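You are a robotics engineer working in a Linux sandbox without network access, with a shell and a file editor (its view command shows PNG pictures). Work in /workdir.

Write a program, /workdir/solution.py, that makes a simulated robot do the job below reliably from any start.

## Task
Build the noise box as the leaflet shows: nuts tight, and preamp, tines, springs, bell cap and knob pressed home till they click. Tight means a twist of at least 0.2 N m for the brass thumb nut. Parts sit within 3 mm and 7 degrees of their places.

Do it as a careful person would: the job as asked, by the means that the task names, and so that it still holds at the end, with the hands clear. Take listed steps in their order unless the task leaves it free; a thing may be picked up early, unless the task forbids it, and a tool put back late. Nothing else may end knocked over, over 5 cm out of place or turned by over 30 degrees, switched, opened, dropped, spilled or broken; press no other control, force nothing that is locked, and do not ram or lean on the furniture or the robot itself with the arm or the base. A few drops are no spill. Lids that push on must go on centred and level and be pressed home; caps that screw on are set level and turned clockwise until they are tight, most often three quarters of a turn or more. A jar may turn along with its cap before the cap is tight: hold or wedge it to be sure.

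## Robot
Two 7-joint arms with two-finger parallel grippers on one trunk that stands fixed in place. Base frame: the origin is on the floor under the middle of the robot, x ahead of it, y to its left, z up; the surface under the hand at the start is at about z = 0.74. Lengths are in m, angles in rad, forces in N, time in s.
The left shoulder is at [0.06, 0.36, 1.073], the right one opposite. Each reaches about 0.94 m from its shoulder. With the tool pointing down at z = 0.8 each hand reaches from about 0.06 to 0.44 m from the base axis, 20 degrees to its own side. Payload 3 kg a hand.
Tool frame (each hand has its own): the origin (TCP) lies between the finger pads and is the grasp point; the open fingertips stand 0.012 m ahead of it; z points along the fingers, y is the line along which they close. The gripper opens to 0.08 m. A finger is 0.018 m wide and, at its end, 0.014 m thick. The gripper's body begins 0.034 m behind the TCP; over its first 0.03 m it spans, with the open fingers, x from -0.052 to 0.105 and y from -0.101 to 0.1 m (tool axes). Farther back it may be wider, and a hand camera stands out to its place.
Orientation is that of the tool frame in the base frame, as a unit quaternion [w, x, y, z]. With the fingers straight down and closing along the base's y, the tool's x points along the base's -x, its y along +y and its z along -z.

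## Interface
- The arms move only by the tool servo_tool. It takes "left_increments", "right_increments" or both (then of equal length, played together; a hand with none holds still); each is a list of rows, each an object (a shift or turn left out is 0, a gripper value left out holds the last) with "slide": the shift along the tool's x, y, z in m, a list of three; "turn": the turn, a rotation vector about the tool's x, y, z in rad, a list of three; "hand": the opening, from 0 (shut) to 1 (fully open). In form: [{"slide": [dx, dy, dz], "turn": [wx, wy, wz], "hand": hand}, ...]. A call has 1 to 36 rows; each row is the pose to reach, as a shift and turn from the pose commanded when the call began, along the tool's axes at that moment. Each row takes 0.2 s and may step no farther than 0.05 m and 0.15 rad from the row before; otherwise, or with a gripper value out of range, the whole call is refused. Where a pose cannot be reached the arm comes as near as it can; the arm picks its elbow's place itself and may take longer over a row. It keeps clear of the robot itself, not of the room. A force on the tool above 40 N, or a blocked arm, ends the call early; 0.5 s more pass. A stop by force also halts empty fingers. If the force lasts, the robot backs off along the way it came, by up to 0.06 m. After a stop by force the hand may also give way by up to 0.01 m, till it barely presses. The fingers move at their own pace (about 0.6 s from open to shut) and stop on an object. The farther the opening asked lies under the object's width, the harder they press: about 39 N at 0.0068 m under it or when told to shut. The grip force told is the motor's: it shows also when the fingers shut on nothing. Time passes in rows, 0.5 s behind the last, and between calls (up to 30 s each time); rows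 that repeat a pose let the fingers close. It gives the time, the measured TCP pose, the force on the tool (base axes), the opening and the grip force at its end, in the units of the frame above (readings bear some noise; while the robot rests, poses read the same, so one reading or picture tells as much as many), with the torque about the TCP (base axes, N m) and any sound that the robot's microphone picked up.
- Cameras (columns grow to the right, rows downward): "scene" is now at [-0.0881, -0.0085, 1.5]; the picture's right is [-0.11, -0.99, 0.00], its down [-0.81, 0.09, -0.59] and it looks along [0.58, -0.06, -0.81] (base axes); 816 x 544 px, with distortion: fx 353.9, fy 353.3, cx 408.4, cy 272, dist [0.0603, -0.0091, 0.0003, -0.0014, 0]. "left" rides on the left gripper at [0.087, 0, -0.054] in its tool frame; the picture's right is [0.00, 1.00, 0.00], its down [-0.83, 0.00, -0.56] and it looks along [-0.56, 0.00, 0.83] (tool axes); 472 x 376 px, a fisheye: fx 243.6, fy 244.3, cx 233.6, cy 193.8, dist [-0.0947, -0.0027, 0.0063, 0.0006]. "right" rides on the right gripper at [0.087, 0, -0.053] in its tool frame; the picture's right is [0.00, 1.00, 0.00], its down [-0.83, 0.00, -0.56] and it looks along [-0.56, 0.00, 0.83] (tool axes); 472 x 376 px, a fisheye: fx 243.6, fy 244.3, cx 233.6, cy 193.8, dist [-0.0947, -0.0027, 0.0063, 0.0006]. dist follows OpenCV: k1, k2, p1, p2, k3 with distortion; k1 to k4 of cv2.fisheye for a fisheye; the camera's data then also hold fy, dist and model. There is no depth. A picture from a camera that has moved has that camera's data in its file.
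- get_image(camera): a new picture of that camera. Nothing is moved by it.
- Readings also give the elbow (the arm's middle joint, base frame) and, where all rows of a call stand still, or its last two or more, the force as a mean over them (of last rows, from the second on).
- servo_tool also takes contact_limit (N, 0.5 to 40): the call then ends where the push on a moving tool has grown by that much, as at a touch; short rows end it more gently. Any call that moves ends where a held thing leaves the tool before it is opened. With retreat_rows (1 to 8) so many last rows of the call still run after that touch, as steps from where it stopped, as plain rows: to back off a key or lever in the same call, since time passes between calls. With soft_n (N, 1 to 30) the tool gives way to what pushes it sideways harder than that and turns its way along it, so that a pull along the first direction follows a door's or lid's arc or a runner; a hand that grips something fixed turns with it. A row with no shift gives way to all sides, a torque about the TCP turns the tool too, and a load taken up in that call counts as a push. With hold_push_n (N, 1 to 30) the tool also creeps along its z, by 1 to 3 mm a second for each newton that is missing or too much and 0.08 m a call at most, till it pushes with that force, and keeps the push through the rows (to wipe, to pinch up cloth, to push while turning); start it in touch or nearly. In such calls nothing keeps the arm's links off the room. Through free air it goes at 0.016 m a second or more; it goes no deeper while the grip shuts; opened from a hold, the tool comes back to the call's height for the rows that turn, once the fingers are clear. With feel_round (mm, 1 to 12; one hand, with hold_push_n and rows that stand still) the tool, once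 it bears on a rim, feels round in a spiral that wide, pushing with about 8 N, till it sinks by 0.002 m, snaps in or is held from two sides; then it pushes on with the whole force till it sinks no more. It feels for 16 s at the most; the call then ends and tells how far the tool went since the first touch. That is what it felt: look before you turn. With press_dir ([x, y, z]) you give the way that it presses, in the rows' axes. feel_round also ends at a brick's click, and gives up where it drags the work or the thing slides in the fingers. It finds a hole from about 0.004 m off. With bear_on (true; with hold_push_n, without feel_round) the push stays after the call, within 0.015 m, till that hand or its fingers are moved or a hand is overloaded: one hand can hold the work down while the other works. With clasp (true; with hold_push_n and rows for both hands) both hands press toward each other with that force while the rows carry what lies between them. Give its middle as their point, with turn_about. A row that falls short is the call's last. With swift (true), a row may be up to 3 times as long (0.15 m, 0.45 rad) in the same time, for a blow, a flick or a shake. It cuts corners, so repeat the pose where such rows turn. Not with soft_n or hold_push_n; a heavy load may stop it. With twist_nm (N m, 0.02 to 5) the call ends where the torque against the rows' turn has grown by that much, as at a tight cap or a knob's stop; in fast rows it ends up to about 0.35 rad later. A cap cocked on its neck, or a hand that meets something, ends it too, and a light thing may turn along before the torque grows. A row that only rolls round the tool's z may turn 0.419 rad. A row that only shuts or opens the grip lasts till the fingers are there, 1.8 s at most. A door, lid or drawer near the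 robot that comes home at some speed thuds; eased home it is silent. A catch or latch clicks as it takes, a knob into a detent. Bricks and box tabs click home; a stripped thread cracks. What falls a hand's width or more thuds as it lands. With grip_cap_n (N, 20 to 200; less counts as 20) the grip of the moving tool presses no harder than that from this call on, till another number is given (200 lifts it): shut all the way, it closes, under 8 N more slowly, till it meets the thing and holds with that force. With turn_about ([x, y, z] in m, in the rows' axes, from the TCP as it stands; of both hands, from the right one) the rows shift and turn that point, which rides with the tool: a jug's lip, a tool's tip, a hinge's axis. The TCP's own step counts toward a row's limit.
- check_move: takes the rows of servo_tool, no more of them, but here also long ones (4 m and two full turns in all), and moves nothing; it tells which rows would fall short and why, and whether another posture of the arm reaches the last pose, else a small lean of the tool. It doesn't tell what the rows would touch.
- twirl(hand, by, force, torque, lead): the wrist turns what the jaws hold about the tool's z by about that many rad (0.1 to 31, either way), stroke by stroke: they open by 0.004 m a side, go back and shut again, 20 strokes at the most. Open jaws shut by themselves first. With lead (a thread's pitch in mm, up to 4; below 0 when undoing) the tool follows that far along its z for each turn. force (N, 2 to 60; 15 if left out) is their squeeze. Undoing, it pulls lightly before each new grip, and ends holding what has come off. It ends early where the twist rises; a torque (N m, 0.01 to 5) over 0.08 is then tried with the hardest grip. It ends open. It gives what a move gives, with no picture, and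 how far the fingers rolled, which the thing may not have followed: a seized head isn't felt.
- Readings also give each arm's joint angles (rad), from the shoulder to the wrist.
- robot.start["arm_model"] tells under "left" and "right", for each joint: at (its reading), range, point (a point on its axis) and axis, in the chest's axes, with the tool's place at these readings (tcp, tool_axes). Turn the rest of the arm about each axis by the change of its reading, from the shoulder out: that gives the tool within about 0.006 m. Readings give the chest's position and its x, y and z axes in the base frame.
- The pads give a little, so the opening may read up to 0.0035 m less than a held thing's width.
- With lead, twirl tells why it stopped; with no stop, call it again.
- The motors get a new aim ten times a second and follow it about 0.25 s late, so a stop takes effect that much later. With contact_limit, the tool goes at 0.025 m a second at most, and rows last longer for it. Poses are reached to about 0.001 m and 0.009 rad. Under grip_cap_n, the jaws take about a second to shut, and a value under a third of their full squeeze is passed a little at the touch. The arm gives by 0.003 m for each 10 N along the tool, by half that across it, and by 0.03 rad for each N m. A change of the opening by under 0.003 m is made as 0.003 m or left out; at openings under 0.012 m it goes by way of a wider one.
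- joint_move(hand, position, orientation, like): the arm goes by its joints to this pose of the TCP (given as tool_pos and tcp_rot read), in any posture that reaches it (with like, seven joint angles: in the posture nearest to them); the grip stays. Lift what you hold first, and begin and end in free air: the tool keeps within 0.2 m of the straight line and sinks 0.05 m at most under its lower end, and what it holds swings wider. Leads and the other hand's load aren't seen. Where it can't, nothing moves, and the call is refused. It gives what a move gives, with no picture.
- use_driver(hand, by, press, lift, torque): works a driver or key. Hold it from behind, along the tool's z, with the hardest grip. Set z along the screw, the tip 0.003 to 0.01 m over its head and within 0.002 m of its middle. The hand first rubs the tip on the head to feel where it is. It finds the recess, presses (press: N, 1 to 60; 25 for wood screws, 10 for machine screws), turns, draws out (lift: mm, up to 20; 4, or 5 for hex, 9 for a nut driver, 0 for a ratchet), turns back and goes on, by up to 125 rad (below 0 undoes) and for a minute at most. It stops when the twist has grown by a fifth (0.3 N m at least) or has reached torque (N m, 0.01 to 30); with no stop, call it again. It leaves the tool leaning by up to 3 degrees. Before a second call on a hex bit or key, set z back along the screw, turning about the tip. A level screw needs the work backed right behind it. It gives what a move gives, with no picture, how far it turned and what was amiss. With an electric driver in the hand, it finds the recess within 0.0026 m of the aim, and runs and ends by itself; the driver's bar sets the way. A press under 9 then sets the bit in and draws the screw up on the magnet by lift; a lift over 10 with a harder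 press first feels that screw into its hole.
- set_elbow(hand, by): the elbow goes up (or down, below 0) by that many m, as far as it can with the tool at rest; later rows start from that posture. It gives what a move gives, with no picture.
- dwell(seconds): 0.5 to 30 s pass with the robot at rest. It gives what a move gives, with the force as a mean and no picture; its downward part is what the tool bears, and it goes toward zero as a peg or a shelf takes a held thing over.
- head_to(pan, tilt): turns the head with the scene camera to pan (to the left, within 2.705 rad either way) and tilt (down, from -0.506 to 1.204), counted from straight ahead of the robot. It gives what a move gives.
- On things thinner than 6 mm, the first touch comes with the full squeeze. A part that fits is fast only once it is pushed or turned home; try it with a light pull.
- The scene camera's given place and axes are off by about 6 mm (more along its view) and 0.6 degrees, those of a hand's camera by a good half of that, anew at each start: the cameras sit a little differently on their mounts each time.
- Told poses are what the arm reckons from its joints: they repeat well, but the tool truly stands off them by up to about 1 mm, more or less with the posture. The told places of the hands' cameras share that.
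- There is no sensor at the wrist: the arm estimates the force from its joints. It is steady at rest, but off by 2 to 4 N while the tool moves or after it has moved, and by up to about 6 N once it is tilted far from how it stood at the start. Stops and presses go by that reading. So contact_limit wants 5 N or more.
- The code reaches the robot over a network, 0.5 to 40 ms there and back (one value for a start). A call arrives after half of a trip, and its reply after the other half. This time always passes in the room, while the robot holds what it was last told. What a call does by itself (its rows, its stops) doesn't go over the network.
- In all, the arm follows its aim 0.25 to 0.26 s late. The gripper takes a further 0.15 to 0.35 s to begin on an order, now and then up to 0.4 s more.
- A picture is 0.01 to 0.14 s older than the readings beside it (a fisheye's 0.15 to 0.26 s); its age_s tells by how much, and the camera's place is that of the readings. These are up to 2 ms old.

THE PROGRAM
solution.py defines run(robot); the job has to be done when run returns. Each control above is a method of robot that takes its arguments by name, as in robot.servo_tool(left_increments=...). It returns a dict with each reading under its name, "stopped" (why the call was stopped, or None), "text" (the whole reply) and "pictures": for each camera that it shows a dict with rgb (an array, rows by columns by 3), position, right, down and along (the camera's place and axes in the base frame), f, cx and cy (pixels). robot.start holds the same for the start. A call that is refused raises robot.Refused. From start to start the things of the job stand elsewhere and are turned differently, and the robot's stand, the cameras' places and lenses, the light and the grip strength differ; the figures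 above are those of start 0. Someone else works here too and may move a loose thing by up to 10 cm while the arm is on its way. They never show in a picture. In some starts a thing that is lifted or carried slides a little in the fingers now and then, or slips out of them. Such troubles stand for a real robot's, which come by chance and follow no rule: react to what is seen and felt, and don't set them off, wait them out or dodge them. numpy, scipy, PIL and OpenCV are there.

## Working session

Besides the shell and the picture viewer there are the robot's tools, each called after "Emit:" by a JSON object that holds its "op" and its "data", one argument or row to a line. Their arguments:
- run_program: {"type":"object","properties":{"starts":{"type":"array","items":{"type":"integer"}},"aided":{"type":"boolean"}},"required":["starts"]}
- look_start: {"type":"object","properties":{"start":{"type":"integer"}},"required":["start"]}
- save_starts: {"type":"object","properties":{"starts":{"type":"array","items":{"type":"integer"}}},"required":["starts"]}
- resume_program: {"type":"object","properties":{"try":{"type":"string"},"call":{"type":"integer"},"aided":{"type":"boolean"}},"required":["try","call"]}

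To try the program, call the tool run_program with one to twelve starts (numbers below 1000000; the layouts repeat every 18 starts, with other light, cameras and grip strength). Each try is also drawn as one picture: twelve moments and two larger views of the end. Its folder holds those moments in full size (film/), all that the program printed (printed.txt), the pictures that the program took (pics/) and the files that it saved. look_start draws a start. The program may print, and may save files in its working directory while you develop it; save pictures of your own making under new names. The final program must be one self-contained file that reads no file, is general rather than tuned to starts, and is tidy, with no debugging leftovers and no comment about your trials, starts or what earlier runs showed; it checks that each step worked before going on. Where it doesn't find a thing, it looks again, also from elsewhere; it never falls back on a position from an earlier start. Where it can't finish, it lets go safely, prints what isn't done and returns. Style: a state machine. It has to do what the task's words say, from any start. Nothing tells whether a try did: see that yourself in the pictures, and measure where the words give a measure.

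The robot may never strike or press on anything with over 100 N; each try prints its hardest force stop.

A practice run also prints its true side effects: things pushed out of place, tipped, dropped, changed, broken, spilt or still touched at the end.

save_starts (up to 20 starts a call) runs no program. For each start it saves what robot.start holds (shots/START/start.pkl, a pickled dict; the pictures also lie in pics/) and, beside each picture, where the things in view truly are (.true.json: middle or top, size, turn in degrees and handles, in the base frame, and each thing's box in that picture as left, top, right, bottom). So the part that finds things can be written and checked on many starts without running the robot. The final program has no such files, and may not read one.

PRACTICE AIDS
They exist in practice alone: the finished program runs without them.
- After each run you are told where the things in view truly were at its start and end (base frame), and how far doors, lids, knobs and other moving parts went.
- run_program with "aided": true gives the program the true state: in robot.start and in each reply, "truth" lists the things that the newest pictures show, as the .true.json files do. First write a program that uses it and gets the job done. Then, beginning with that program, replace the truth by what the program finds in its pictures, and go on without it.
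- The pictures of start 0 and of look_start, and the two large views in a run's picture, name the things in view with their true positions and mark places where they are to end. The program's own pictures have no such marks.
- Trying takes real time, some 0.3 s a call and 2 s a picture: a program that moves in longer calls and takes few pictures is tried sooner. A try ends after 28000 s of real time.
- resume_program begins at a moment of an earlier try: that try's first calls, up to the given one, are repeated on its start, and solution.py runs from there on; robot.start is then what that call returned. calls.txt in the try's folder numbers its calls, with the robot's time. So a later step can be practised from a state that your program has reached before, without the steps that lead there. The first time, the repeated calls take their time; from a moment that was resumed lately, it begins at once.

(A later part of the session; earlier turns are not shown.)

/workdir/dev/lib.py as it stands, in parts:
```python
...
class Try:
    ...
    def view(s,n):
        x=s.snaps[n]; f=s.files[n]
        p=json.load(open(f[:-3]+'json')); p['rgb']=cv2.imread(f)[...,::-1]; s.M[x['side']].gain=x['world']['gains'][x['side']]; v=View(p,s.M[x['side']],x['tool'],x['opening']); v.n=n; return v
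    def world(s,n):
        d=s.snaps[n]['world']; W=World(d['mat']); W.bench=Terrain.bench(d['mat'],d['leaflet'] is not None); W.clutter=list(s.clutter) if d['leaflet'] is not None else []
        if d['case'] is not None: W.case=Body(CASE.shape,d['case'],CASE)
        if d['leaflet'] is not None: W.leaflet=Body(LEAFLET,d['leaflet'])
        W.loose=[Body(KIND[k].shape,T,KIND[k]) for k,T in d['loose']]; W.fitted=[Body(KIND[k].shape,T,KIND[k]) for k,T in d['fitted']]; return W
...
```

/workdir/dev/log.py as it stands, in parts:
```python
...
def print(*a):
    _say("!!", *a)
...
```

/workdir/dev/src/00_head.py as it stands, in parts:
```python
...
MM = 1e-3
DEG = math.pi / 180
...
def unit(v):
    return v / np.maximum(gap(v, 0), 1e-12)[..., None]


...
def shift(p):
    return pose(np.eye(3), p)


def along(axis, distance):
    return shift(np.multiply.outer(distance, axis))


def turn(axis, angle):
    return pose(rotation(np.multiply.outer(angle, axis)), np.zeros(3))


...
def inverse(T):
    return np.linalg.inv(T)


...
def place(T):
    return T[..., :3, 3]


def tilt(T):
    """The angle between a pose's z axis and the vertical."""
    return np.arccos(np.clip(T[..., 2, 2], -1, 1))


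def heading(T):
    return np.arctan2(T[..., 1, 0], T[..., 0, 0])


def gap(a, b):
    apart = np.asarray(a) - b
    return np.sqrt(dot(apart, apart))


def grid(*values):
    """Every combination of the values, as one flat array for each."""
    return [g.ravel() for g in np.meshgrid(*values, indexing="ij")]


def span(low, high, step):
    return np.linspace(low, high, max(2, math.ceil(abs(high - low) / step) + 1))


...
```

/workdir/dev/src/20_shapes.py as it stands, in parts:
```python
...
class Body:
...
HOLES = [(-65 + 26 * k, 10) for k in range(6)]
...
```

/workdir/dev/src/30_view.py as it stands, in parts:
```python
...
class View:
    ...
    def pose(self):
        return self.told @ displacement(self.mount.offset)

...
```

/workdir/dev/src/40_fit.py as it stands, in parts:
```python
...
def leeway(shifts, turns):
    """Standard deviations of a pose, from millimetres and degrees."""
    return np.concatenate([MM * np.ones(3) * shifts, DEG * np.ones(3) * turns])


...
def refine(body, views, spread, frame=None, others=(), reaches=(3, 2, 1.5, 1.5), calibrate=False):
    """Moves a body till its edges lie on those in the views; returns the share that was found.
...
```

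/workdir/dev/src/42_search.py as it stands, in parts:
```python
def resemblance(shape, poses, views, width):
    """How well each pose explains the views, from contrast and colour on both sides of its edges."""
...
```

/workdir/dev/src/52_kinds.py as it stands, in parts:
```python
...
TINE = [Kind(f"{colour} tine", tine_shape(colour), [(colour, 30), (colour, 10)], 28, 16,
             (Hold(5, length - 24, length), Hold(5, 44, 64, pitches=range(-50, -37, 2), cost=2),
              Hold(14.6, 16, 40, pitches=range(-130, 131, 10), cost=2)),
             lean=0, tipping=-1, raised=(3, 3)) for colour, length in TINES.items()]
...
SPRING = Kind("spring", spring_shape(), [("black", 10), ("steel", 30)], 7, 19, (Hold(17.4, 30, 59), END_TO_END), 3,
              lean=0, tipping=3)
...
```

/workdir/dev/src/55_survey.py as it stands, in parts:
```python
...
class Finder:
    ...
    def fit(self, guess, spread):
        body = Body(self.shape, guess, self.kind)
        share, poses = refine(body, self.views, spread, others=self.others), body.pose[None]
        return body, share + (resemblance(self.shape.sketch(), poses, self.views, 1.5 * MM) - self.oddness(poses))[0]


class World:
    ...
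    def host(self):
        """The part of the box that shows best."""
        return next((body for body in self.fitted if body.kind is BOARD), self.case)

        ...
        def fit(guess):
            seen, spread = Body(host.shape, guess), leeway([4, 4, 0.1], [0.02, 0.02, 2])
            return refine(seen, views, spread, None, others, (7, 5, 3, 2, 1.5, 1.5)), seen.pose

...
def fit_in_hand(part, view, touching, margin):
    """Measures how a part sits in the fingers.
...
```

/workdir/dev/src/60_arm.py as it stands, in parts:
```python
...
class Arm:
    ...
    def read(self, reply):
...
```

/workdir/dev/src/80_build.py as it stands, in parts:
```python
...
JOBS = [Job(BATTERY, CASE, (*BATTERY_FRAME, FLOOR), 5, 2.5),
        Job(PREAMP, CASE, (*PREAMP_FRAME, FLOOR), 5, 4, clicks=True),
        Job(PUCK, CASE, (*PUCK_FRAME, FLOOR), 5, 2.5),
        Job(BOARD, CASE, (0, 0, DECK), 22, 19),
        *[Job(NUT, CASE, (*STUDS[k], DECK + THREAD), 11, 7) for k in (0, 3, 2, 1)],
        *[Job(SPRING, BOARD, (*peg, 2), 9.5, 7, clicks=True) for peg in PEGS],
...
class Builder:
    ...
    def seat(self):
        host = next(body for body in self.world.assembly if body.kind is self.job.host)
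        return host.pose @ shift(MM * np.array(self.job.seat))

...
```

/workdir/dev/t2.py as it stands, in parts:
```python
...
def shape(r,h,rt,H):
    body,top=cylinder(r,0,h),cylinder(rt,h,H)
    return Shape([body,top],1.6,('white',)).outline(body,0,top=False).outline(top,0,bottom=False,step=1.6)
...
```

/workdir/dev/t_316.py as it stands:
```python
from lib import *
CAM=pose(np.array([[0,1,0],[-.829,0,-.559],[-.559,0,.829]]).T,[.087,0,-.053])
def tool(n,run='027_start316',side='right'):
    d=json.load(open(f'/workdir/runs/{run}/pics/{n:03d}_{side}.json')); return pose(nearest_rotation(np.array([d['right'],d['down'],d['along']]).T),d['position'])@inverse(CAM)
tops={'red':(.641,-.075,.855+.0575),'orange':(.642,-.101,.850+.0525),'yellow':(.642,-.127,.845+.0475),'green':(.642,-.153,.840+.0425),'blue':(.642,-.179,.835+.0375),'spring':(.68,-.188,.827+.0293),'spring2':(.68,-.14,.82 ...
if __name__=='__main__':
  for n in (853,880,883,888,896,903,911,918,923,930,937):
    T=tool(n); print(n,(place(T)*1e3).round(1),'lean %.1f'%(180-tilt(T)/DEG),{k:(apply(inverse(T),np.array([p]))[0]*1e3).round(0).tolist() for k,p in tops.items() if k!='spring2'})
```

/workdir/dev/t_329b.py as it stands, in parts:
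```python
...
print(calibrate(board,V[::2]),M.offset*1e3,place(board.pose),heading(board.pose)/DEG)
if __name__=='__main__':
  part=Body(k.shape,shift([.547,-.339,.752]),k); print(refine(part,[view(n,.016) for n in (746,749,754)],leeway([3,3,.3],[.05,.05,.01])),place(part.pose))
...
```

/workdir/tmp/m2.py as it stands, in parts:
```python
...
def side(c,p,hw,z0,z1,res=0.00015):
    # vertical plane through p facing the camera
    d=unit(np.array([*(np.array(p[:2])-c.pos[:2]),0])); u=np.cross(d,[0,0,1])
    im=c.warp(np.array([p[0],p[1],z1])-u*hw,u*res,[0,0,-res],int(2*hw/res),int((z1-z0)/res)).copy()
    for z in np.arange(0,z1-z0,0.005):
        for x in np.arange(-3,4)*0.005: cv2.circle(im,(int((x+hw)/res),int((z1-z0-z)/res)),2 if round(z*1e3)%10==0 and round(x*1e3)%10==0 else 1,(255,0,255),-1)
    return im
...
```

View /workdir/tmp/a.png

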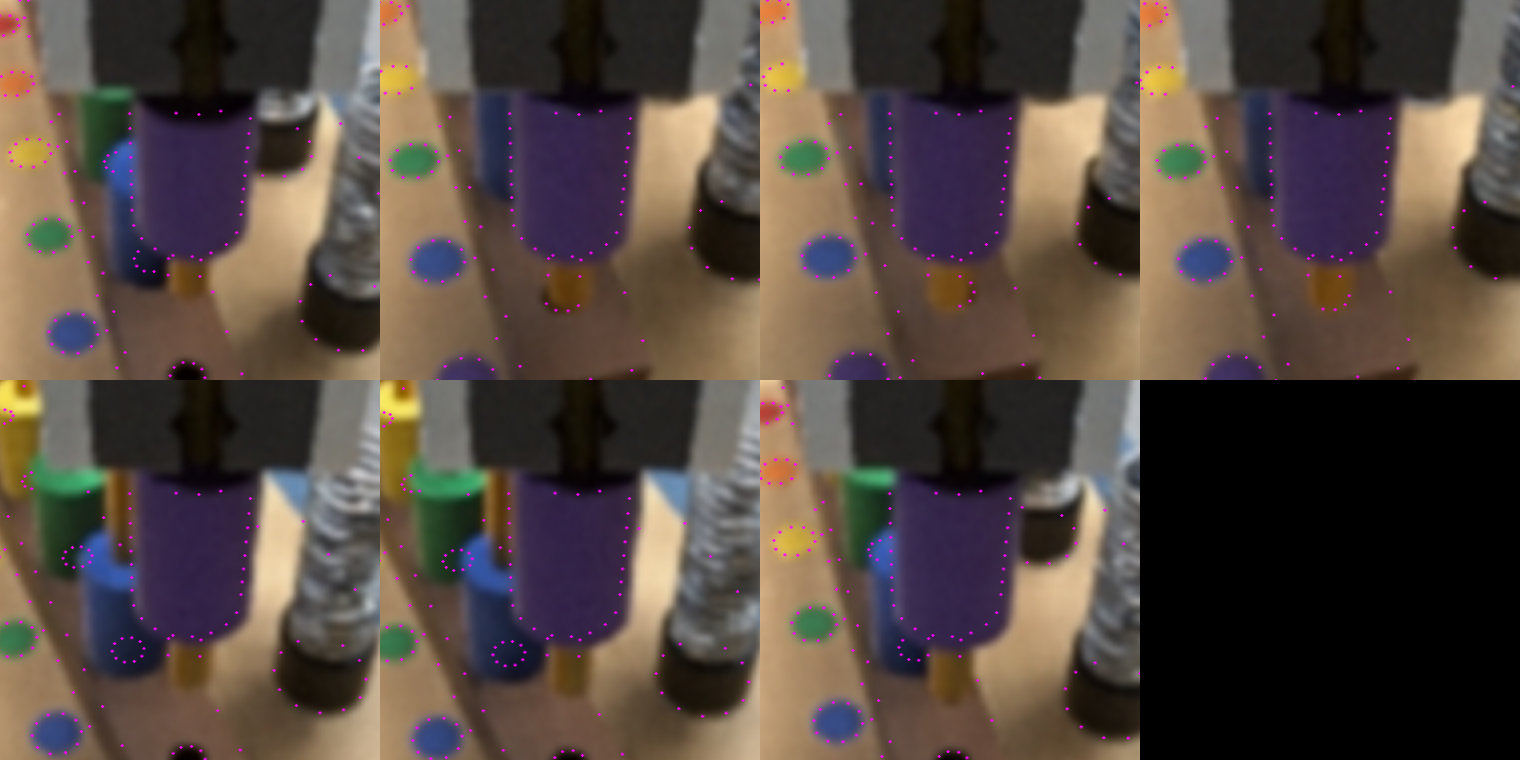

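```bash
cd /workdir/dev && export OMP_NUM_THREADS=1 OPENBLAS_NUM_THREADS=1 && cat > t_yaw.py <<'EOF'
from t_316 import *
B={318:(0.527,-0.14),319:(0.63,-0.141),320:(0.53,-0.091),321:(0.479,-0.141),322:(0.478,-0.091),323:(0.629,-0.09),324:(0.479,-0.139),325:(0.628,-0.19),326:(0.581,-0.091),327:(0.583,-0.154),328:(0.681,-0.192),329:(0.481,-0.09)}
for s,c in B.items():
    run=f'028_start{s}'; out=[]
    F=sorted(glob.glob(f'/workdir/runs/{run}/pics/*.json'),key=lambda f:int(os.path.basename(f).split('_')[0]))
    for f in F:
        n=int(os.path.basename(f).split('_')[0]); side=os.path.basename(f).split('_')[1][:-5]
        if side=='scene' or n<500: continue
        T=tool(n,run,side); p=place(T)
        for k in (3,4,5):
            if gap(p[:2],[c[0]+.0105,c[1]+.065-.026*k])<.007 and .86<p[2]<.93: out.append('%s:%d%s z%.0f lean%.0f yaw%.0f'%('gbp'[k-3],n,side[0],p[2]*1e3,180-tilt(T)/DEG,heading(T)/DEG))
    print(s,out[:6])
EOF
python t_yaw.py; sed -n 660,735p ../runs/028_start329/calls.txt | awk '{printf "%s %.1f %s; ", $1, $2-p, substr($4,1,5); p=$2}'; ls ../runs/028_start329/film
```

```text
318 ['g:802r z914 lean0 yaw-106', 'b:830r z903 lean0 yaw-108', 'p:857r z894 lean0 yaw-106']
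319 ['g:796r z914 lean0 yaw-103', 'b:824r z903 lean0 yaw-107', 'p:851r z893 lean0 yaw-109']
320 ['g:793r z914 lean0 yaw-90', 'b:819r z904 lean0 yaw-104', 'p:846r z893 lean0 yaw-112']
321 ['g:762r z914 lean0 yaw-99', 'b:789r z904 lean0 yaw-107', 'p:815r z894 lean0 yaw-103']
322 ['g:758r z913 lean0 yaw-89', 'b:785r z903 lean0 yaw-84', 'p:812r z894 lean0 yaw-106']
323 ['g:814r z913 lean0 yaw-91', 'b:841r z903 lean0 yaw-98', 'p:868r z893 lean0 yaw-100']
324 ['g:764r z914 lean0 yaw-95', 'b:791r z904 lean0 yaw-104', 'p:817r z894 lean0 yaw-105']
325 ['g:776r z913 lean0 yaw-104', 'b:804r z904 lean0 yaw-106', 'p:831r z894 lean0 yaw-104']
326 ['g:906r z914 lean0 yaw-92', 'b:933r z903 lean0 yaw-101', 'p:959r z893 lean0 yaw-120']
327 ['g:835r z914 lean0 yaw-93', 'b:862r z903 lean0 yaw-107', 'p:889r z893 lean0 yaw-109', 'p:892r z893 lean0 yaw-109']
328 ['g:797r z913 lean0 yaw-104', 'g:805r z886 lean0 yaw-104', 'b:833r z903 lean0 yaw-88', 'p:860r z893 lean0 yaw-111']
329 ['g:709r z913 lean0 yaw-104', 'b:736r z903 lean0 yaw-99', 'p:763r z893 lean0 yaw-103', 'p:777r z870 lean0 yaw-103', 'p:789r z871 lean0 yaw-103', 'p:802r z872 lean0 yaw-103']
660 1082.0 servo; 661 1.7 servo; 662 0.9 servo; 663 1.6 servo; 664 1.5 servo; 665 2.6 joint; 666 1.0 dwell; 667 0.0 get_i; 668 4.5 joint; 669 1.0 dwell; 670 0.0 get_i; 671 4.6 joint; 672 1.2 servo; 673 1.0 dwell; 674 0.0 get_i; 675 0.8 servo; 676 1.9 servo; 677 1.1 servo; 678 1.1 servo; 679 0.9 servo; 680 2.4 joint; 681 1.9 servo; 682 1.0 dwell; 683 0.0 get_i; 684 1.7 servo; 685 0.7 servo; 686 2.0 servo; 687 1.7 servo; 688 0.9 servo; 689 0.9 servo; 690 1.5 servo; 691 2.3 joint; 692 1.0 dwell; 693 0.0 get_i; 694 4.4 joint; 695 1.1 dwell; 696 0.0 get_i; 697 4.1 joint; 698 0.7 servo; 699 1.0 dwell; 700 0.0 get_i; 701 0.8 servo; 702 1.7 servo; 703 1.1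 servo; 704 1.3 servo; 705 0.8 servo; 706 1.6 joint; 707 0.9 servo; 708 1.0 dwell; 709 0.0 get_i; 710 1.9 servo; 711 0.7 servo; 712 1.7 servo; 713 17.1 servo; 714 0.7 servo; 715 1.7 servo; 716 0.9 servo; 717 1.7 servo; 718 1.1 servo; 719 1.7 servo; 720 1.1 servo; 721 1.1 servo; 722 1.0 dwell; 723 0.1 get_i; 724 0.9 servo; 725 0.7 servo; 726 1.8 servo; 727 1.7 servo; 728 1.0 servo; 729 1.7 servo; 730 1.1 servo; 731 1.7 servo; 732 0.9 servo; 733 1.1 servo; 734 1.0 dwell; 735 0.0 get_i; 00_0s.png
01_33s.png
02_82s.png
03_165s.png
04_267s.png
05_390s.png
06_596s.png
07_822s.png
08_1025s.png
09_1197s.png
10_1480s.png
11_1675s.png
```

View /workdir/runs/028_start329/film.png

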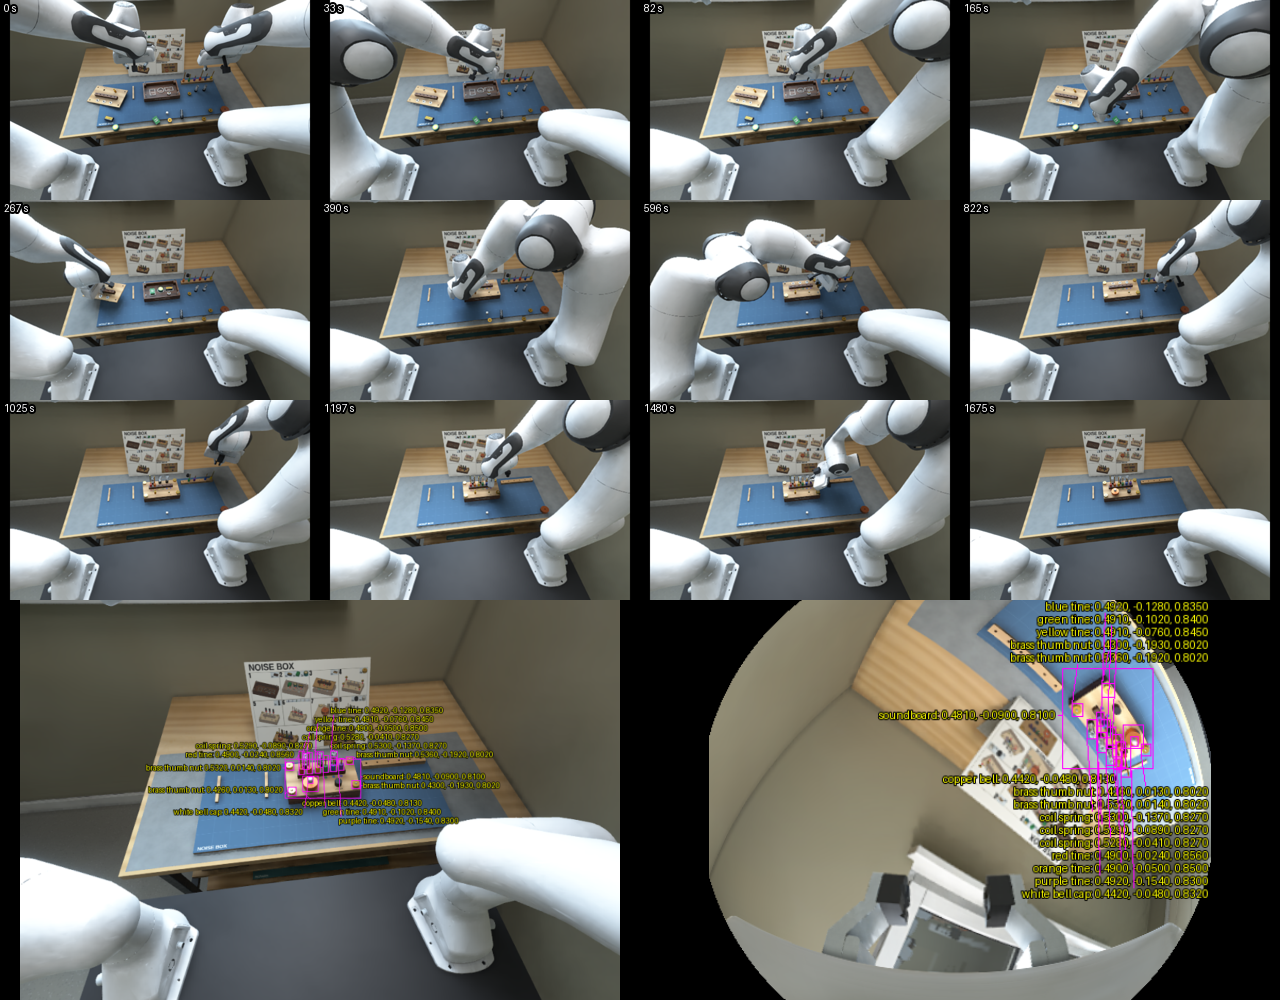

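```bash
cd /workdir/dev && export OMP_NUM_THREADS=1 OPENBLAS_NUM_THREADS=1 && cat > t_touch.py <<'EOF'
from lib import *
def variant(part, view, aside, sway, zs=.4):
    closing, sketch = unit(view.tool[:3, 1] * [1, 1, 0]), part.shape.sketch()
    frame = pose(np.stack([np.cross(closing, Z), closing, Z], 1), place(view.tool @ along(Z, 5 * MM)))
    swing=span(-16,16,1)
    poses = frame @ turn(Y, swing * DEG) @ inverse(frame) @ part.pose
    poses = along(Z,part.pose[2,3]-poses[:,2,3])@poses
    body = Body(part.shape, poses[resemblance(sketch, poses, [view], 1.5 * MM).argmax()])
    share = refine(body, [view], leeway([aside,1,zs], [0.3, sway, 0.5]), frame, reaches=(5, 4, 3, 2, 1.5, 1.5))
    return body,share
def show(b,seat,T): 
    ax=T[:3,0]*[1,1,0]; return 'foot %s lean %.1f'%((place(inverse(seat)@b.pose)*1e3).round(1),-np.arcsin(b.pose[:3,2]@unit(ax))/DEG)
def both(tag,P,k,v,seat):
    out=[]
    for m in (.25,.06):
        b=Body(k.shape,P); fit_in_hand(b,v,True,m); out.append(show(b,seat,v.tool))
    b,s=variant(Body(k.shape,P),v,.8,2); out.append(show(b,seat,v.tool)+' %.2f'%s); print(tag,' | '.join(out),flush=True)
if __name__=='__main__':
  if sys.argv[1]=='329':
    from t_329b import *
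    part=Body(k.shape,shift([.547,-.339,.752]),k); refine(part,[view(n,.016) for n in (746,749,754)],leeway([3,3,.3],[.05,.05,.01]))
    held=inverse(along(Z,-.05)@tool(754,run))@part.pose
    for n in (777,789,802,818,834,851,867,883,899,916,932):
        v=view(n,.004); refine(board,[v],leeway([2,2,.1],[.02,.02,1]),None,[Body(k.shape,v.tool@held)]); seat=board.pose@shift(MM*np.array([*HOLES[5],3.5]))
        both(n,along(Z,3.8*MM)@v.tool@held,k,v,seat)
  elif sys.argv[1]=='316':
    from t_316b import *
    for n in (888,896,903,911,923,937): both(n,seat@along(Z,.0145),k,view(n,.004),seat)
  else:
    for name in sys.argv[1:]:
        t=Try(name)
        for n,x in t.snaps.items():
            if x['state']=='INSERT' and n in t.files and x['held'] is not None and JOBS[x['job']].kind in [*TINE,SPRING]:
                j=JOBS[x['job']]; W=t.world(n); seat=W.host.pose@shift(MM*np.array(j.seat)); P=x['tool']@x['held']
                both(f'{name} {n} {j.kind.name} prior '+show(Body(j.kind.shape,P),seat,x['tool'])+' ||',P,j.kind,t.view(n),seat)
EOF
python t_touch.py 329; python t_touch.py 316; python t_touch.py $(cd ../runs; for d in 02[456]_start*; do [ -f $d/snap.pkl ] && echo $d; done)
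```

```text
25 45.0
0.586397844450241 [ 4.551  1.609 -4.028  2.579  0.95  -1.904] [ 0.481 -0.089  0.795] -88.80333919797428
777 foot [ 3.4 -0.2 20. ] lean -0.2 | foot [ 4.  -0.4 20.1] lean 0.7 | foot [ 7.3 -1.2 20.4] lean 10.2 0.71
789 foot [ 4.5 -2.2 20.8] lean -0.0 | foot [ 5.2 -2.4 21. ] lean 1.1 | foot [ 7.6 -3.  20.9] lean 9.0 0.65
802 foot [ 4.7 -1.6 21.8] lean -0.1 | foot [ 5.5 -1.8 21.9] lean 1.2 | foot [ 7.8 -2.3 21.7] lean 9.0 0.69
818 foot [ 3.1 -1.8 44.2] lean -0.1 | foot [ 3.1 -1.8 44.2] lean -0.1 | foot [ 6.3 -3.4 44.1] lean 9.1 0.73
834 foot [ 3.5 -2.1 43.4] lean -0.3 | foot [ 3.5 -2.1 43.4] lean -0.3 | foot [ 6.8 -3.6 43.3] lean 9.0 0.70
851 foot [ 2.8 -2.1 43.6] lean -0.3 | foot [ 2.8 -2.1 43.6] lean -0.3 | foot [ 6.6 -3.9 43.5] lean 9.4 0.74
867 foot [ 3.3 -2.3 44. ] lean -0.3 | foot [ 4.3 -2.7 44.2] lean 2.0 | foot [ 6.6 -3.5 44. ] lean 9.9 0.73
883 foot [ 2.6 -2.  43.3] lean -0.3 | foot [ 3.7 -2.6 43.5] lean 2.2 | foot [ 5.9 -3.3 43.2] lean 10.0 0.71
899 foot [ 2.2 -1.7 43.5] lean -0.4 | foot [ 4.4 -2.9 43.7] lean 2.1 | foot [ 7.4 -3.6 43.7] lean 11.4 0.60
916 foot [ 2.3 -1.4 43.3] lean -0.4 | foot [ 5.  -2.8 43.6] lean 2.5 | foot [ 7.6 -3.4 43.4] lean 11.3 0.58
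932 foot [ 0.9 -0.9 43.5] lean -0.4 | foot [ 4.9 -2.6 43.7] lean 3.1 | foot [ 7.3 -3.2 43.5] lean 11.1 0.54
0.7851544256507865 [ 0.63  -0.139  0.749] [ 0.002 -0.     0.    -0.    -0.005 -0.003]
0.603738893260297 [ 0.631 -0.14   0.794]
seat [ 0.641 -0.205  0.798]
888 foot [-0.3 -0.9 14.7] lean -0.0 | foot [-6.6  1.7 15.4] lean -8.8 | foot [-6.4  1.7 14.5] lean -5.5 0.55
896 foot [-2.4  0.2 14.8] lean -0.0 | foot [-9.1  3.2 15.7] lean -12.0 | foot [-9.1  3.2 14.4] lean -8.2 0.50
903 foot [-2.1  0.7 14.8] lean -0.1 | foot [-2.1  0.7 14.8] lean -0.1 | foot [-6.8  3.1 14.4] lean -6.2 0.61
911 foot [-0.7  0.5 14.8] lean 0.0 | foot [-0.7  0.5 14.8] lean 0.0 | foot [-5.5  2.7 14.5] lean -5.3 0.62
923 foot [-1.3  0.2 14.8] lean -0.0 | foot [-1.3  0.2 14.8] lean -0.0 | foot [-7.1  1.8 14.5] lean -6.2 0.58
937 foot [-0.2  0.5 14.7] lean -0.0 | foot [-0.2  0.5 14.7] lean -0.0 | foot [-4.5  1.7 14.3] lean -4.4 0.59
024_start272 782 green tine prior foot [ 0.2  0.3 14.5] lean 0.3 || foot [ 2.3 -0.9 14.4] lean 0.3 | foot [ 2.3 -0.9 14.4] lean 0.3 | foot [ 2.7 -0.9 14.5] lean 2.1 0.51
024_start272 795 green tine prior foot [-0.7 -0.1 15. ] lean 0.1 || foot [ 0.7  0.2 15. ] lean 0.1 | foot [ 0.7  0.2 15. ] lean 0.1 | foot [-21.4   3.3  15. ] lean -13.8 0.33
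024_start280 740 green tine prior foot [ 0.7  0.6 14.5] lean 0.3 || foot [ 2.1 -0.2 14.3] lean 0.2 | foot [ 2.1 -0.2 14.3] lean 0.2 | foot [ 2.4 -0.3 14.3] lean 1.4 0.44
025_start289 702 red tine prior foot [-0.6  1.4 14.5] lean -0.1 || foot [ 0.4  1.3 14.2] lean -0.2 | foot [ 0.4  1.3 14.2] lean -0.2 | foot [ 0.2  1.3 14.1] lean -0.1 0.75
025_start289 842 purple tine prior foot [-0.2  0.3 14.5] lean -0.0 || foot [ 0.1  0.3 14.5] lean -0.1 | foot [ 0.1  0.3 14.5] lean -0.1 | foot [ 0.4  0.2 14.7] lean 0.9 0.76
025_start290 942 yellow tine prior foot [-0.3  0.1 14.5] lean -0.4 || foot [ 0.4 -1.  14.3] lean -0.4 | foot [ 0.4 -1.  14.3] lean -0.4 | foot [ 1.3 -2.3 14.6] lean 2.1 0.58
025_start290 1002 green tine prior foot [ 0.5  0.6 14.5] lean 0.2 || foot [ 1.3  1.1 14.9] lean 0.2 | foot [ 1.3  1.1 14.9] lean 0.2 | foot [ 1.8  1.7 14.9] lean 1.3 0.45
025_start290 1010 green tine prior foot [ 0.3 -1.2 14.5] lean -0.3 || foot [-0.3 -1.2 14.8] lean -0.3 | foot [-0.3 -1.2 14.8] lean -0.3 | foot [-3.3 -5.5 14.6] lean -4.8 0.38
025_start290 1016 green tine prior foot [-0.6  0.3 14.5] lean 0.2 || foot [ 0.5  2.4 14.9] lean 0.2 | foot [ 3.   5.8 14.9] lean 5.3 | foot [ 2.7  5.4 15. ] lean 4.9 0.46
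025_start291 630 spring prior foot [0.5 0.8 9.8] lean -0.6 || foot [1.3 0.4 9.6] lean -0.6 | foot [1.3 0.4 9.6] lean -0.6 | foot [1.4 0.3 9.7] lean 1.2 0.66
025_start291 795 yellow tine prior foot [-0.1  1.1 14.5] lean -0.1 || foot [ 1.6  1.2 14.5] lean -0.1 | foot [ 1.6  1.2 14.5] lean -0.1 | foot [ 2.3  1.1 14.3] lean 1.1 0.53
025_start295 716 spring prior foot [0.4 0.5 9.5] lean -0.2 || foot [-0.1  0.3  9.1] lean -0.3 | foot [-0.1  0.3  9.1] lean -0.3 | foot [-0.4  0.2  9.3] lean 1.4 0.74
025_start295 909 blue tine prior foot [-1.   0.3 14.5] lean -0.4 || foot [-0.6  0.  14.6] lean -0.3 | foot [-0.6  0.  14.6] lean -0.3 | foot [-3.6  1.2 14.4] lean -3.6 0.61
025_start300 682 spring prior foot [ 0.1 -0.1  9.5] lean 0.1 || foot [0.8 0.  9.6] lean 0.2 | foot [0.8 0.  9.6] lean 0.2 | foot [0.9 0.  9.5] lean 1.0 0.66
025_start300 736 spring prior foot [-0.5 -0.3  9.6] lean 0.0 || foot [-0.5  0.5  9.6] lean 0.1 | foot [-0.5  0.5  9.6] lean 0.1 | foot [-5.4 -5.7  9.8] lean -12.5 0.52
025_start302 618 spring prior foot [0.2 0.1 9.5] lean 0.0 || foot [1.3 0.2 9.9] lean 0.1 | foot [-0.4  0.1  9.4] lean -3.6 | foot [-1.8  0.   9.6] lean 3.6 0.63
025_start303 642 spring prior foot [0.2 0.2 9.5] lean 0.2 || foot [ 0.9 -0.8  9.6] lean 0.2 | foot [ 0.9 -0.8  9.6] lean 0.2 | foot [-0.7  0.9  9.5] lean 1.9 0.64
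025_start303 781 blue tine prior foot [ 0.3  0.6 14.4] lean 0.4 || foot [ 1.9 -0.4 14.4] lean 0.3 | foot [ 0.8 -0.1 14.3] lean -3.5 | foot [ 2.1 -0.4 14.2] lean 1.6 0.59
025_start303 789 blue tine prior foot [-1.7 -1.3 14.5] lean -0.1 || foot [-2.1 -0.3 14.4] lean -0.2 | foot [-3.  -0.1 14.5] lean -2.9 | foot [-2.9 -0.1 14.3] lean -2.2 0.74
025_start303 822 purple tine prior foot [ 0.7 -0.5 14.5] lean 0.3 || foot [ 1.8 -1.2 14.5] lean 0.2 | foot [ 1.8 -1.2 14.5] lean 0.2 | foot [ 2.6 -1.5 14.6] lean 2.5 0.61
025_start304 827 green tine prior foot [ 0.7 -0.3 14.3] lean 0.4 || foot [ 0.9 -0.1 14.2] lean 0.4 | foot [ 0.9 -0.1 14.2] lean 0.4 | foot [ 0.9 -0.1 14.2] lean 0.4 0.60
025_start305 599 spring prior foot [ 0.2 -0.2 10.3] lean -0.1 || foot [-2.3 -1.1  9.3] lean -0.1 | foot [-2.3 -1.1  9.3] lean -0.1 | foot [-2.2 -1.1  9.6] lean -2.9 0.55
```

```bash
cd /workdir/dev && export OMP_NUM_THREADS=1 OPENBLAS_NUM_THREADS=1 && python - <<'EOF'
s=open('t_touch.py').read()
a=s.index('def both'); b=s.index("if __name__")
s=s[:a]+'''def fit(part,view,slides,swings,aside,sway):
    closing, sketch = unit(view.tool[:3, 1] * [1, 1, 0]), part.shape.sketch()
    frame = pose(np.stack([np.cross(closing, Z), closing, Z], 1), place(view.tool @ along(Z, 5 * MM)))
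    slide, swing = grid(slides, swings)
    poses = frame @ along(X, slide * MM) @ turn(Y, swing * DEG) @ inverse(frame) @ part.pose
    body = Body(part.shape, poses[resemblance(sketch, poses, [view], 1.5 * MM).argmax()])
    share = refine(body, [view], leeway([aside,1,.4], [0.3, sway, 0.5]), frame, reaches=(5, 4, 3, 2, 1.5, 1.5))
    return body,share,resemblance(sketch, body.pose[None], [view], 1.5 * MM)[0]
def both(tag,P,k,v,seat):
    out=[]
    for a in (([0],[0],2,.3),([0],[0],.6,4),([0],span(-16,16,1),.8,2)):
        b,s,r=fit(Body(k.shape,P),v,*a); out.append(show(b,seat,v.tool)+' %.2f/%.2f'%(s,r))
    print(tag.split('prior')[0],' | '.join(out),flush=True)
'''+s[b:]
open('t_touch2.py','w').write(s)
EOF
python t_touch2.py 329; python t_touch2.py 316; python t_touch2.py $(cd ../runs; for d in 019_start* 02[456]_start*; do [ -f $d/snap.pkl ] && echo $d; done)
```

```text
25 45.0
0.586397844450241 [ 4.551  1.609 -4.028  2.579  0.95  -1.904] [ 0.481 -0.089  0.795] -88.80333919797428
0.7851544256507865 [ 0.63  -0.139  0.749] [ 0.002 -0.     0.    -0.    -0.005 -0.003]
0.603738893260297 [ 0.631 -0.14   0.794]
seat [ 0.641 -0.205  0.798]
019_start255 339 red tine  foot [-0.1 -0.5 14.8] lean -0.1 0.74/1.30 | foot [-0.1 -0.5 14.5] lean 0.3 0.74/1.30 | foot [-0.1 -0.5 14.6] lean 0.1 0.73/1.30
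019_start255 347 red tine  foot [-1.8  0.  14.6] lean -0.2 0.76/1.27 | foot [-2.5  0.1 14.4] lean -1.0 0.78/1.27 | foot [-2.6  0.2 14.4] lean -1.1 0.78/1.27
019_start257 433 purple tine  foot [ 1.4 -0.5 14.4] lean -0.0 0.75/1.23 | foot [ 1.1 -0.4 14.2] lean 0.1 0.75/1.23 | foot [ 1.  -0.4 14.2] lean -0.4 0.78/1.24
019_start264 371 orange tine  foot [ 1.7 -0.8 14.4] lean 0.3 0.77/1.25 | foot [ 1.9 -0.9 14.4] lean 1.0 0.75/1.25 | foot [ 1.9 -0.9 14.4] lean 0.9 0.75/1.25
024_start272 782 green tine  foot [ 2.3 -0.9 14.4] lean 0.3 0.58/1.28 | foot [ 2.7 -0.9 14.6] lean 2.1 0.51/1.27 | foot [ 2.8 -0.9 14.6] lean 2.1 0.51/1.27
024_start272 795 green tine  foot [ 0.7  0.2 15. ] lean 0.1 0.25/0.57 | foot [ 2.1 -0.1 15.1] lean 1.9 0.25/0.54 | foot [-19.    3.8  16.5] lean -12.4 0.15/1.17
024_start280 740 green tine  foot [ 2.1 -0.2 14.3] lean 0.2 0.45/1.30 | foot [ 2.3 -0.2 14.3] lean 1.3 0.47/1.28 | foot [ 2.4 -0.3 14.3] lean 1.4 0.47/1.28
025_start289 702 red tine  foot [ 0.4  1.3 14.2] lean -0.2 0.74/1.20 | foot [ 0.4  1.3 14.2] lean 0.2 0.72/1.21 | foot [ 0.2  1.3 14.1] lean -0.1 0.75/1.21
025_start289 842 purple tine  foot [ 0.1  0.3 14.5] lean -0.1 0.77/1.09 | foot [ 0.6  0.1 14.8] lean 1.2 0.73/1.07 | foot [ 0.4  0.2 14.7] lean 0.9 0.76/1.08
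025_start290 942 yellow tine  foot [ 0.4 -1.  14.3] lean -0.4 0.55/0.90 | foot [ 0.7 -1.4 14.3] lean 0.9 0.54/0.91 | foot [ 2.8 -4.2 13.7] lean 3.8 0.52/0.93
025_start290 1002 green tine  foot [ 1.3  1.1 14.9] lean 0.2 0.45/0.65 | foot [ 2.1  2.1 14.9] lean 1.6 0.43/0.65 | foot [ 0.5  0.1 15.1] lean -0.4 0.47/0.67
025_start290 1010 green tine  foot [-0.3 -1.2 14.8] lean -0.3 0.37/0.63 | foot [-2.3 -4.2 14.6] lean -3.3 0.42/0.66 | foot [-2.1 -3.9 14.6] lean -2.8 0.38/0.66
025_start290 1016 green tine  foot [ 0.5  2.4 14.9] lean 0.2 0.35/0.67 | foot [ 2.9  5.7 14.9] lean 5.3 0.46/0.68 | foot [ 2.5  5.1 14.9] lean 4.7 0.45/0.68
025_start291 630 spring  foot [1.3 0.4 9.6] lean -0.6 0.72/1.04 | foot [1.5 0.2 9.7] lean 1.3 0.65/1.03 | foot [1.4 0.3 9.7] lean 1.2 0.66/1.04
025_start291 795 yellow tine  foot [ 1.6  1.2 14.5] lean -0.1 0.54/1.21 | foot [ 2.4  1.1 14.3] lean 1.3 0.52/1.19 | foot [ 2.3  1.1 14.4] lean 1.1 0.54/1.20
025_start295 716 spring  foot [-0.1  0.3  9.1] lean -0.3 0.63/1.10 | foot [-0.4  0.2  9.4] lean 1.3 0.74/1.10 | foot [-0.4  0.2  9.3] lean 1.4 0.74/1.10
025_start295 909 blue tine  foot [-0.6  0.  14.6] lean -0.3 0.61/1.18 | foot [-2.9  0.7 14.6] lean -2.4 0.56/1.26 | foot [-3.3  0.9 14.5] lean -3.2 0.61/1.28
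025_start300 682 spring  foot [0.8 0.  9.6] lean 0.2 0.65/1.08 | foot [0.9 0.  9.5] lean 1.0 0.65/1.08 | foot [0.9 0.  9.5] lean 1.0 0.66/1.08
025_start300 736 spring  foot [-0.5  0.5  9.6] lean 0.1 0.64/1.05 | foot [-0.5  0.5  9.6] lean 0.5 0.68/1.05 | foot [1.7 2.7 8.9] lean 6.7 0.53/1.12
025_start302 618 spring  foot [1.3 0.2 9.9] lean 0.1 0.56/0.98 | foot [1.5 0.2 9.8] lean -1.1 0.57/0.99 | foot [-1.8  0.   9.7] lean 3.5 0.63/1.06
025_start303 642 spring  foot [ 0.9 -0.8  9.6] lean 0.2 0.50/0.91 | foot [ 1.7 -1.5  9.6] lean -2.9 0.53/0.92 | foot [-0.7  0.9  9.5] lean 1.9 0.62/0.98
025_start303 781 blue tine  foot [ 1.9 -0.4 14.4] lean 0.3 0.61/1.28 | foot [ 2.1 -0.4 14.2] lean 1.7 0.59/1.27 | foot [ 2.2 -0.4 14.2] lean 1.6 0.59/1.27
025_start303 789 blue tine  foot [-2.1 -0.3 14.4] lean -0.2 0.66/1.39 | foot [-2.4 -0.2 14.5] lean -0.9 0.61/1.40 | foot [-2.8 -0.1 14.3] lean -2.1 0.74/1.39
025_start303 822 purple tine  foot [ 1.8 -1.2 14.5] lean 0.2 0.77/1.14 | foot [ 2.5 -1.4 14.6] lean 2.5 0.61/1.12 | foot [ 2.6 -1.5 14.6] lean 2.5 0.61/1.12
025_start304 827 green tine  foot [ 0.9 -0.1 14.2] lean 0.4 0.62/1.37 | foot [ 0.9 -0.1 14.2] lean 0.5 0.62/1.37 | foot [ 0.9 -0.1 14.2] lean 0.4 0.60/1.37
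025_start305 599 spring  foot [-2.3 -1.1  9.3] lean -0.1 0.55/1.34 | foot [-1.8 -0.8  9.5] lean -2.0 0.56/1.34 | foot [-2.1 -1.   9.6] lean -2.6 0.53/1.33Traceback (most recent call last):
  File "/workdir/dev/t_touch2.py", line 33, in <module>
    both(n,along(Z,3.8*MM)@v.tool@held,k,v,seat)
    ~~~~^^^^^^^^^^^^^^^^^^^^^^^^^^^^^^^^^^^^^^^^
  File "/workdir/dev/t_touch2.py", line 25, in both
    print(tag.split('prior')[0],' | '.join(out),flush=True)
          ^^^^^^^^^
AttributeError: 'int' object has no attribute 'split'
Traceback (most recent call last):
  File "/workdir/dev/t_touch2.py", line 36, in <module>
    for n in (888,896,903,911,923,937): both(n,seat@along(Z,.0145),k,view(n,.004),seat)
                                        ~~~~^^^^^^^^^^^^^^^^^^^^^^^^^^^^^^^^^^^^^^^^^^^
  File "/workdir/dev/t_touch2.py", line 25, in both
    print(tag.split('prior')[0],' | '.join(out),flush=True)
          ^^^^^^^^^
AttributeError: 'int' object has no attribute 'split'
```

```bash
cd /workdir/dev && export OMP_NUM_THREADS=1 OPENBLAS_NUM_THREADS=1 && sed -i "s/print(tag.split/print(str(tag).split/" t_touch2.py && python t_touch2.py 329; python t_touch2.py 316; cd ..; python - <<'EOF'
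# durations of the call that follows "lower" in every insertion of run 028: long ones are spirals
import glob
for f in sorted(glob.glob('runs/028_start*/calls.txt')):
    L=[(float(l.split()[1]),l.split()[3]) for l in open(f)]; D=[(b[0]-a[0],b[1]) for a,b in zip(L,L[1:])]
    out=[]
    for i in range(len(D)-6):
        if D[i][1]=='get_image' and all(D[i+k][1]=='servo_tool' for k in range(1,7)) and D[i+2][0]<1.0 and D[i+4][0]>2.3 and 1.2<D[i+3][0]<3.5: out.append('%d:%.1f'%(i+6,D[i+4][0]))
    print(f[9:17],out)
EOF
```

```text
25 45.0
0.586397844450241 [ 4.551  1.609 -4.028  2.579  0.95  -1.904] [ 0.481 -0.089  0.795] -88.80333919797428
777 foot [ 3.4 -0.2 20. ] lean -0.2 0.70/1.11 | foot [ 5.9 -0.8 20. ] lean 7.3 0.62/1.02 | foot [ 7.4 -1.3 20.7] lean 9.9 0.77/1.00
789 foot [ 4.5 -2.2 20.8] lean -0.0 0.59/1.09 | foot [ 7.5 -3.  21.1] lean 8.2 0.66/1.03 | foot [ 8.  -3.2 21.3] lean 9.1 0.64/1.02
802 foot [ 4.7 -1.6 21.8] lean -0.1 0.70/1.11 | foot [ 7.7 -2.3 22. ] lean 8.3 0.70/1.03 | foot [ 8.5 -2.6 22.2] lean 9.6 0.73/1.02
818 foot [ 3.1 -1.8 44.2] lean -0.1 0.65/1.11 | foot [ 5.8 -3.1 44.4] lean 7.7 0.66/1.05 | foot [ 6.9 -3.7 44.8] lean 9.6 0.70/1.04
834 foot [ 3.5 -2.1 43.4] lean -0.3 0.70/1.11 | foot [ 6.5 -3.5 43.6] lean 7.8 0.69/1.05 | foot [ 7.5 -4.  44. ] lean 9.5 0.67/1.04
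851 foot [ 2.8 -2.1 43.6] lean -0.3 0.64/1.08 | foot [ 5.8 -3.5 43.8] lean 7.8 0.63/1.04 | foot [ 7.5 -4.6 44.5] lean 10.8 0.66/1.04
867 foot [ 3.3 -2.3 44. ] lean -0.3 0.53/1.14 | foot [ 5.9 -3.1 44.3] lean 8.0 0.59/1.03 | foot [ 8.  -4.5 45.2] lean 11.7 0.48/1.04
883 foot [ 2.6 -2.  43.3] lean -0.3 0.49/1.14 | foot [ 5.6 -3.3 43.6] lean 8.6 0.70/1.07 | foot [ 7.4 -4.4 44.5] lean 12.1 0.47/1.05
899 foot [ 2.2 -1.7 43.5] lean -0.4 0.44/1.06 | foot [ 2.7 -1.6 43.7] lean 4.7 0.55/0.90 | foot [ 7.6 -3.7 44.2] lean 10.9 0.60/1.02
916 foot [ 2.3 -1.4 43.3] lean -0.4 0.41/1.03 | foot [ 2.  -1.3 43.5] lean 3.5 0.44/0.86 | foot [ 8.4 -3.7 44.3] lean 11.7 0.55/1.02
932 foot [ 0.9 -0.9 43.5] lean -0.4 0.46/0.96 | foot [ 2.  -1.2 43.5] lean 3.9 0.56/0.91 | foot [ 9.  -3.8 45. ] lean 13.4 0.62/1.02
0.7851544256507865 [ 0.63  -0.139  0.749] [ 0.002 -0.     0.    -0.    -0.005 -0.003]
0.603738893260297 [ 0.631 -0.14   0.794]
seat [ 0.641 -0.205  0.798]
888 foot [-0.3 -0.9 14.7] lean -0.0 0.54/1.24 | foot [-2.  -0.1 14.6] lean -1.5 0.48/1.29 | foot [-5.9  1.7 14.8] lean -5.0 0.55/1.44
896 foot [-2.4  0.2 14.8] lean -0.0 0.45/1.25 | foot [-4.5  1.1 15. ] lean -3.6 0.55/1.33 | foot [-8.1  3.  14.8] lean -7.0 0.55/1.46
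903 foot [-2.1  0.7 14.8] lean -0.1 0.49/1.35 | foot [-5.5  2.3 14.7] lean -5.0 0.51/1.45 | foot [-6.3  2.8 14.8] lean -5.8 0.57/1.45
911 foot [-0.7  0.5 14.8] lean 0.0 0.63/1.28 | foot [-5.1  2.4 14.7] lean -4.8 0.67/1.45 | foot [-5.1  2.4 14.7] lean -5.0 0.63/1.45
923 foot [-1.3  0.2 14.8] lean -0.0 0.61/1.24 | foot [-6.1  1.4 14.9] lean -5.2 0.63/1.40 | foot [-6.2  1.5 14.9] lean -5.5 0.61/1.41
937 foot [-0.2  0.5 14.7] lean -0.0 0.57/1.26 | foot [-2.   1.  14.6] lean -1.9 0.62/1.33 | foot [-2.8  1.2 14.6] lean -3.0 0.64/1.35
start318 ['880:4.5']
start319 ['408:3.1']
start320 []
start321 ['409:2.4', '632:12.2']
start322 []
start323 ['107:11.3', '815:3.3']
start324 ['212:17.8', '819:3.1', '849:2.4']
start325 ['414:17.5', '877:2.8']
start326 ['961:2.6']
start327 ['316:3.1']
start328 ['467:3.0', '862:3.3']
start329 ['218:17.8', '547:7.9', '713:17.1', '947:17.1']
```

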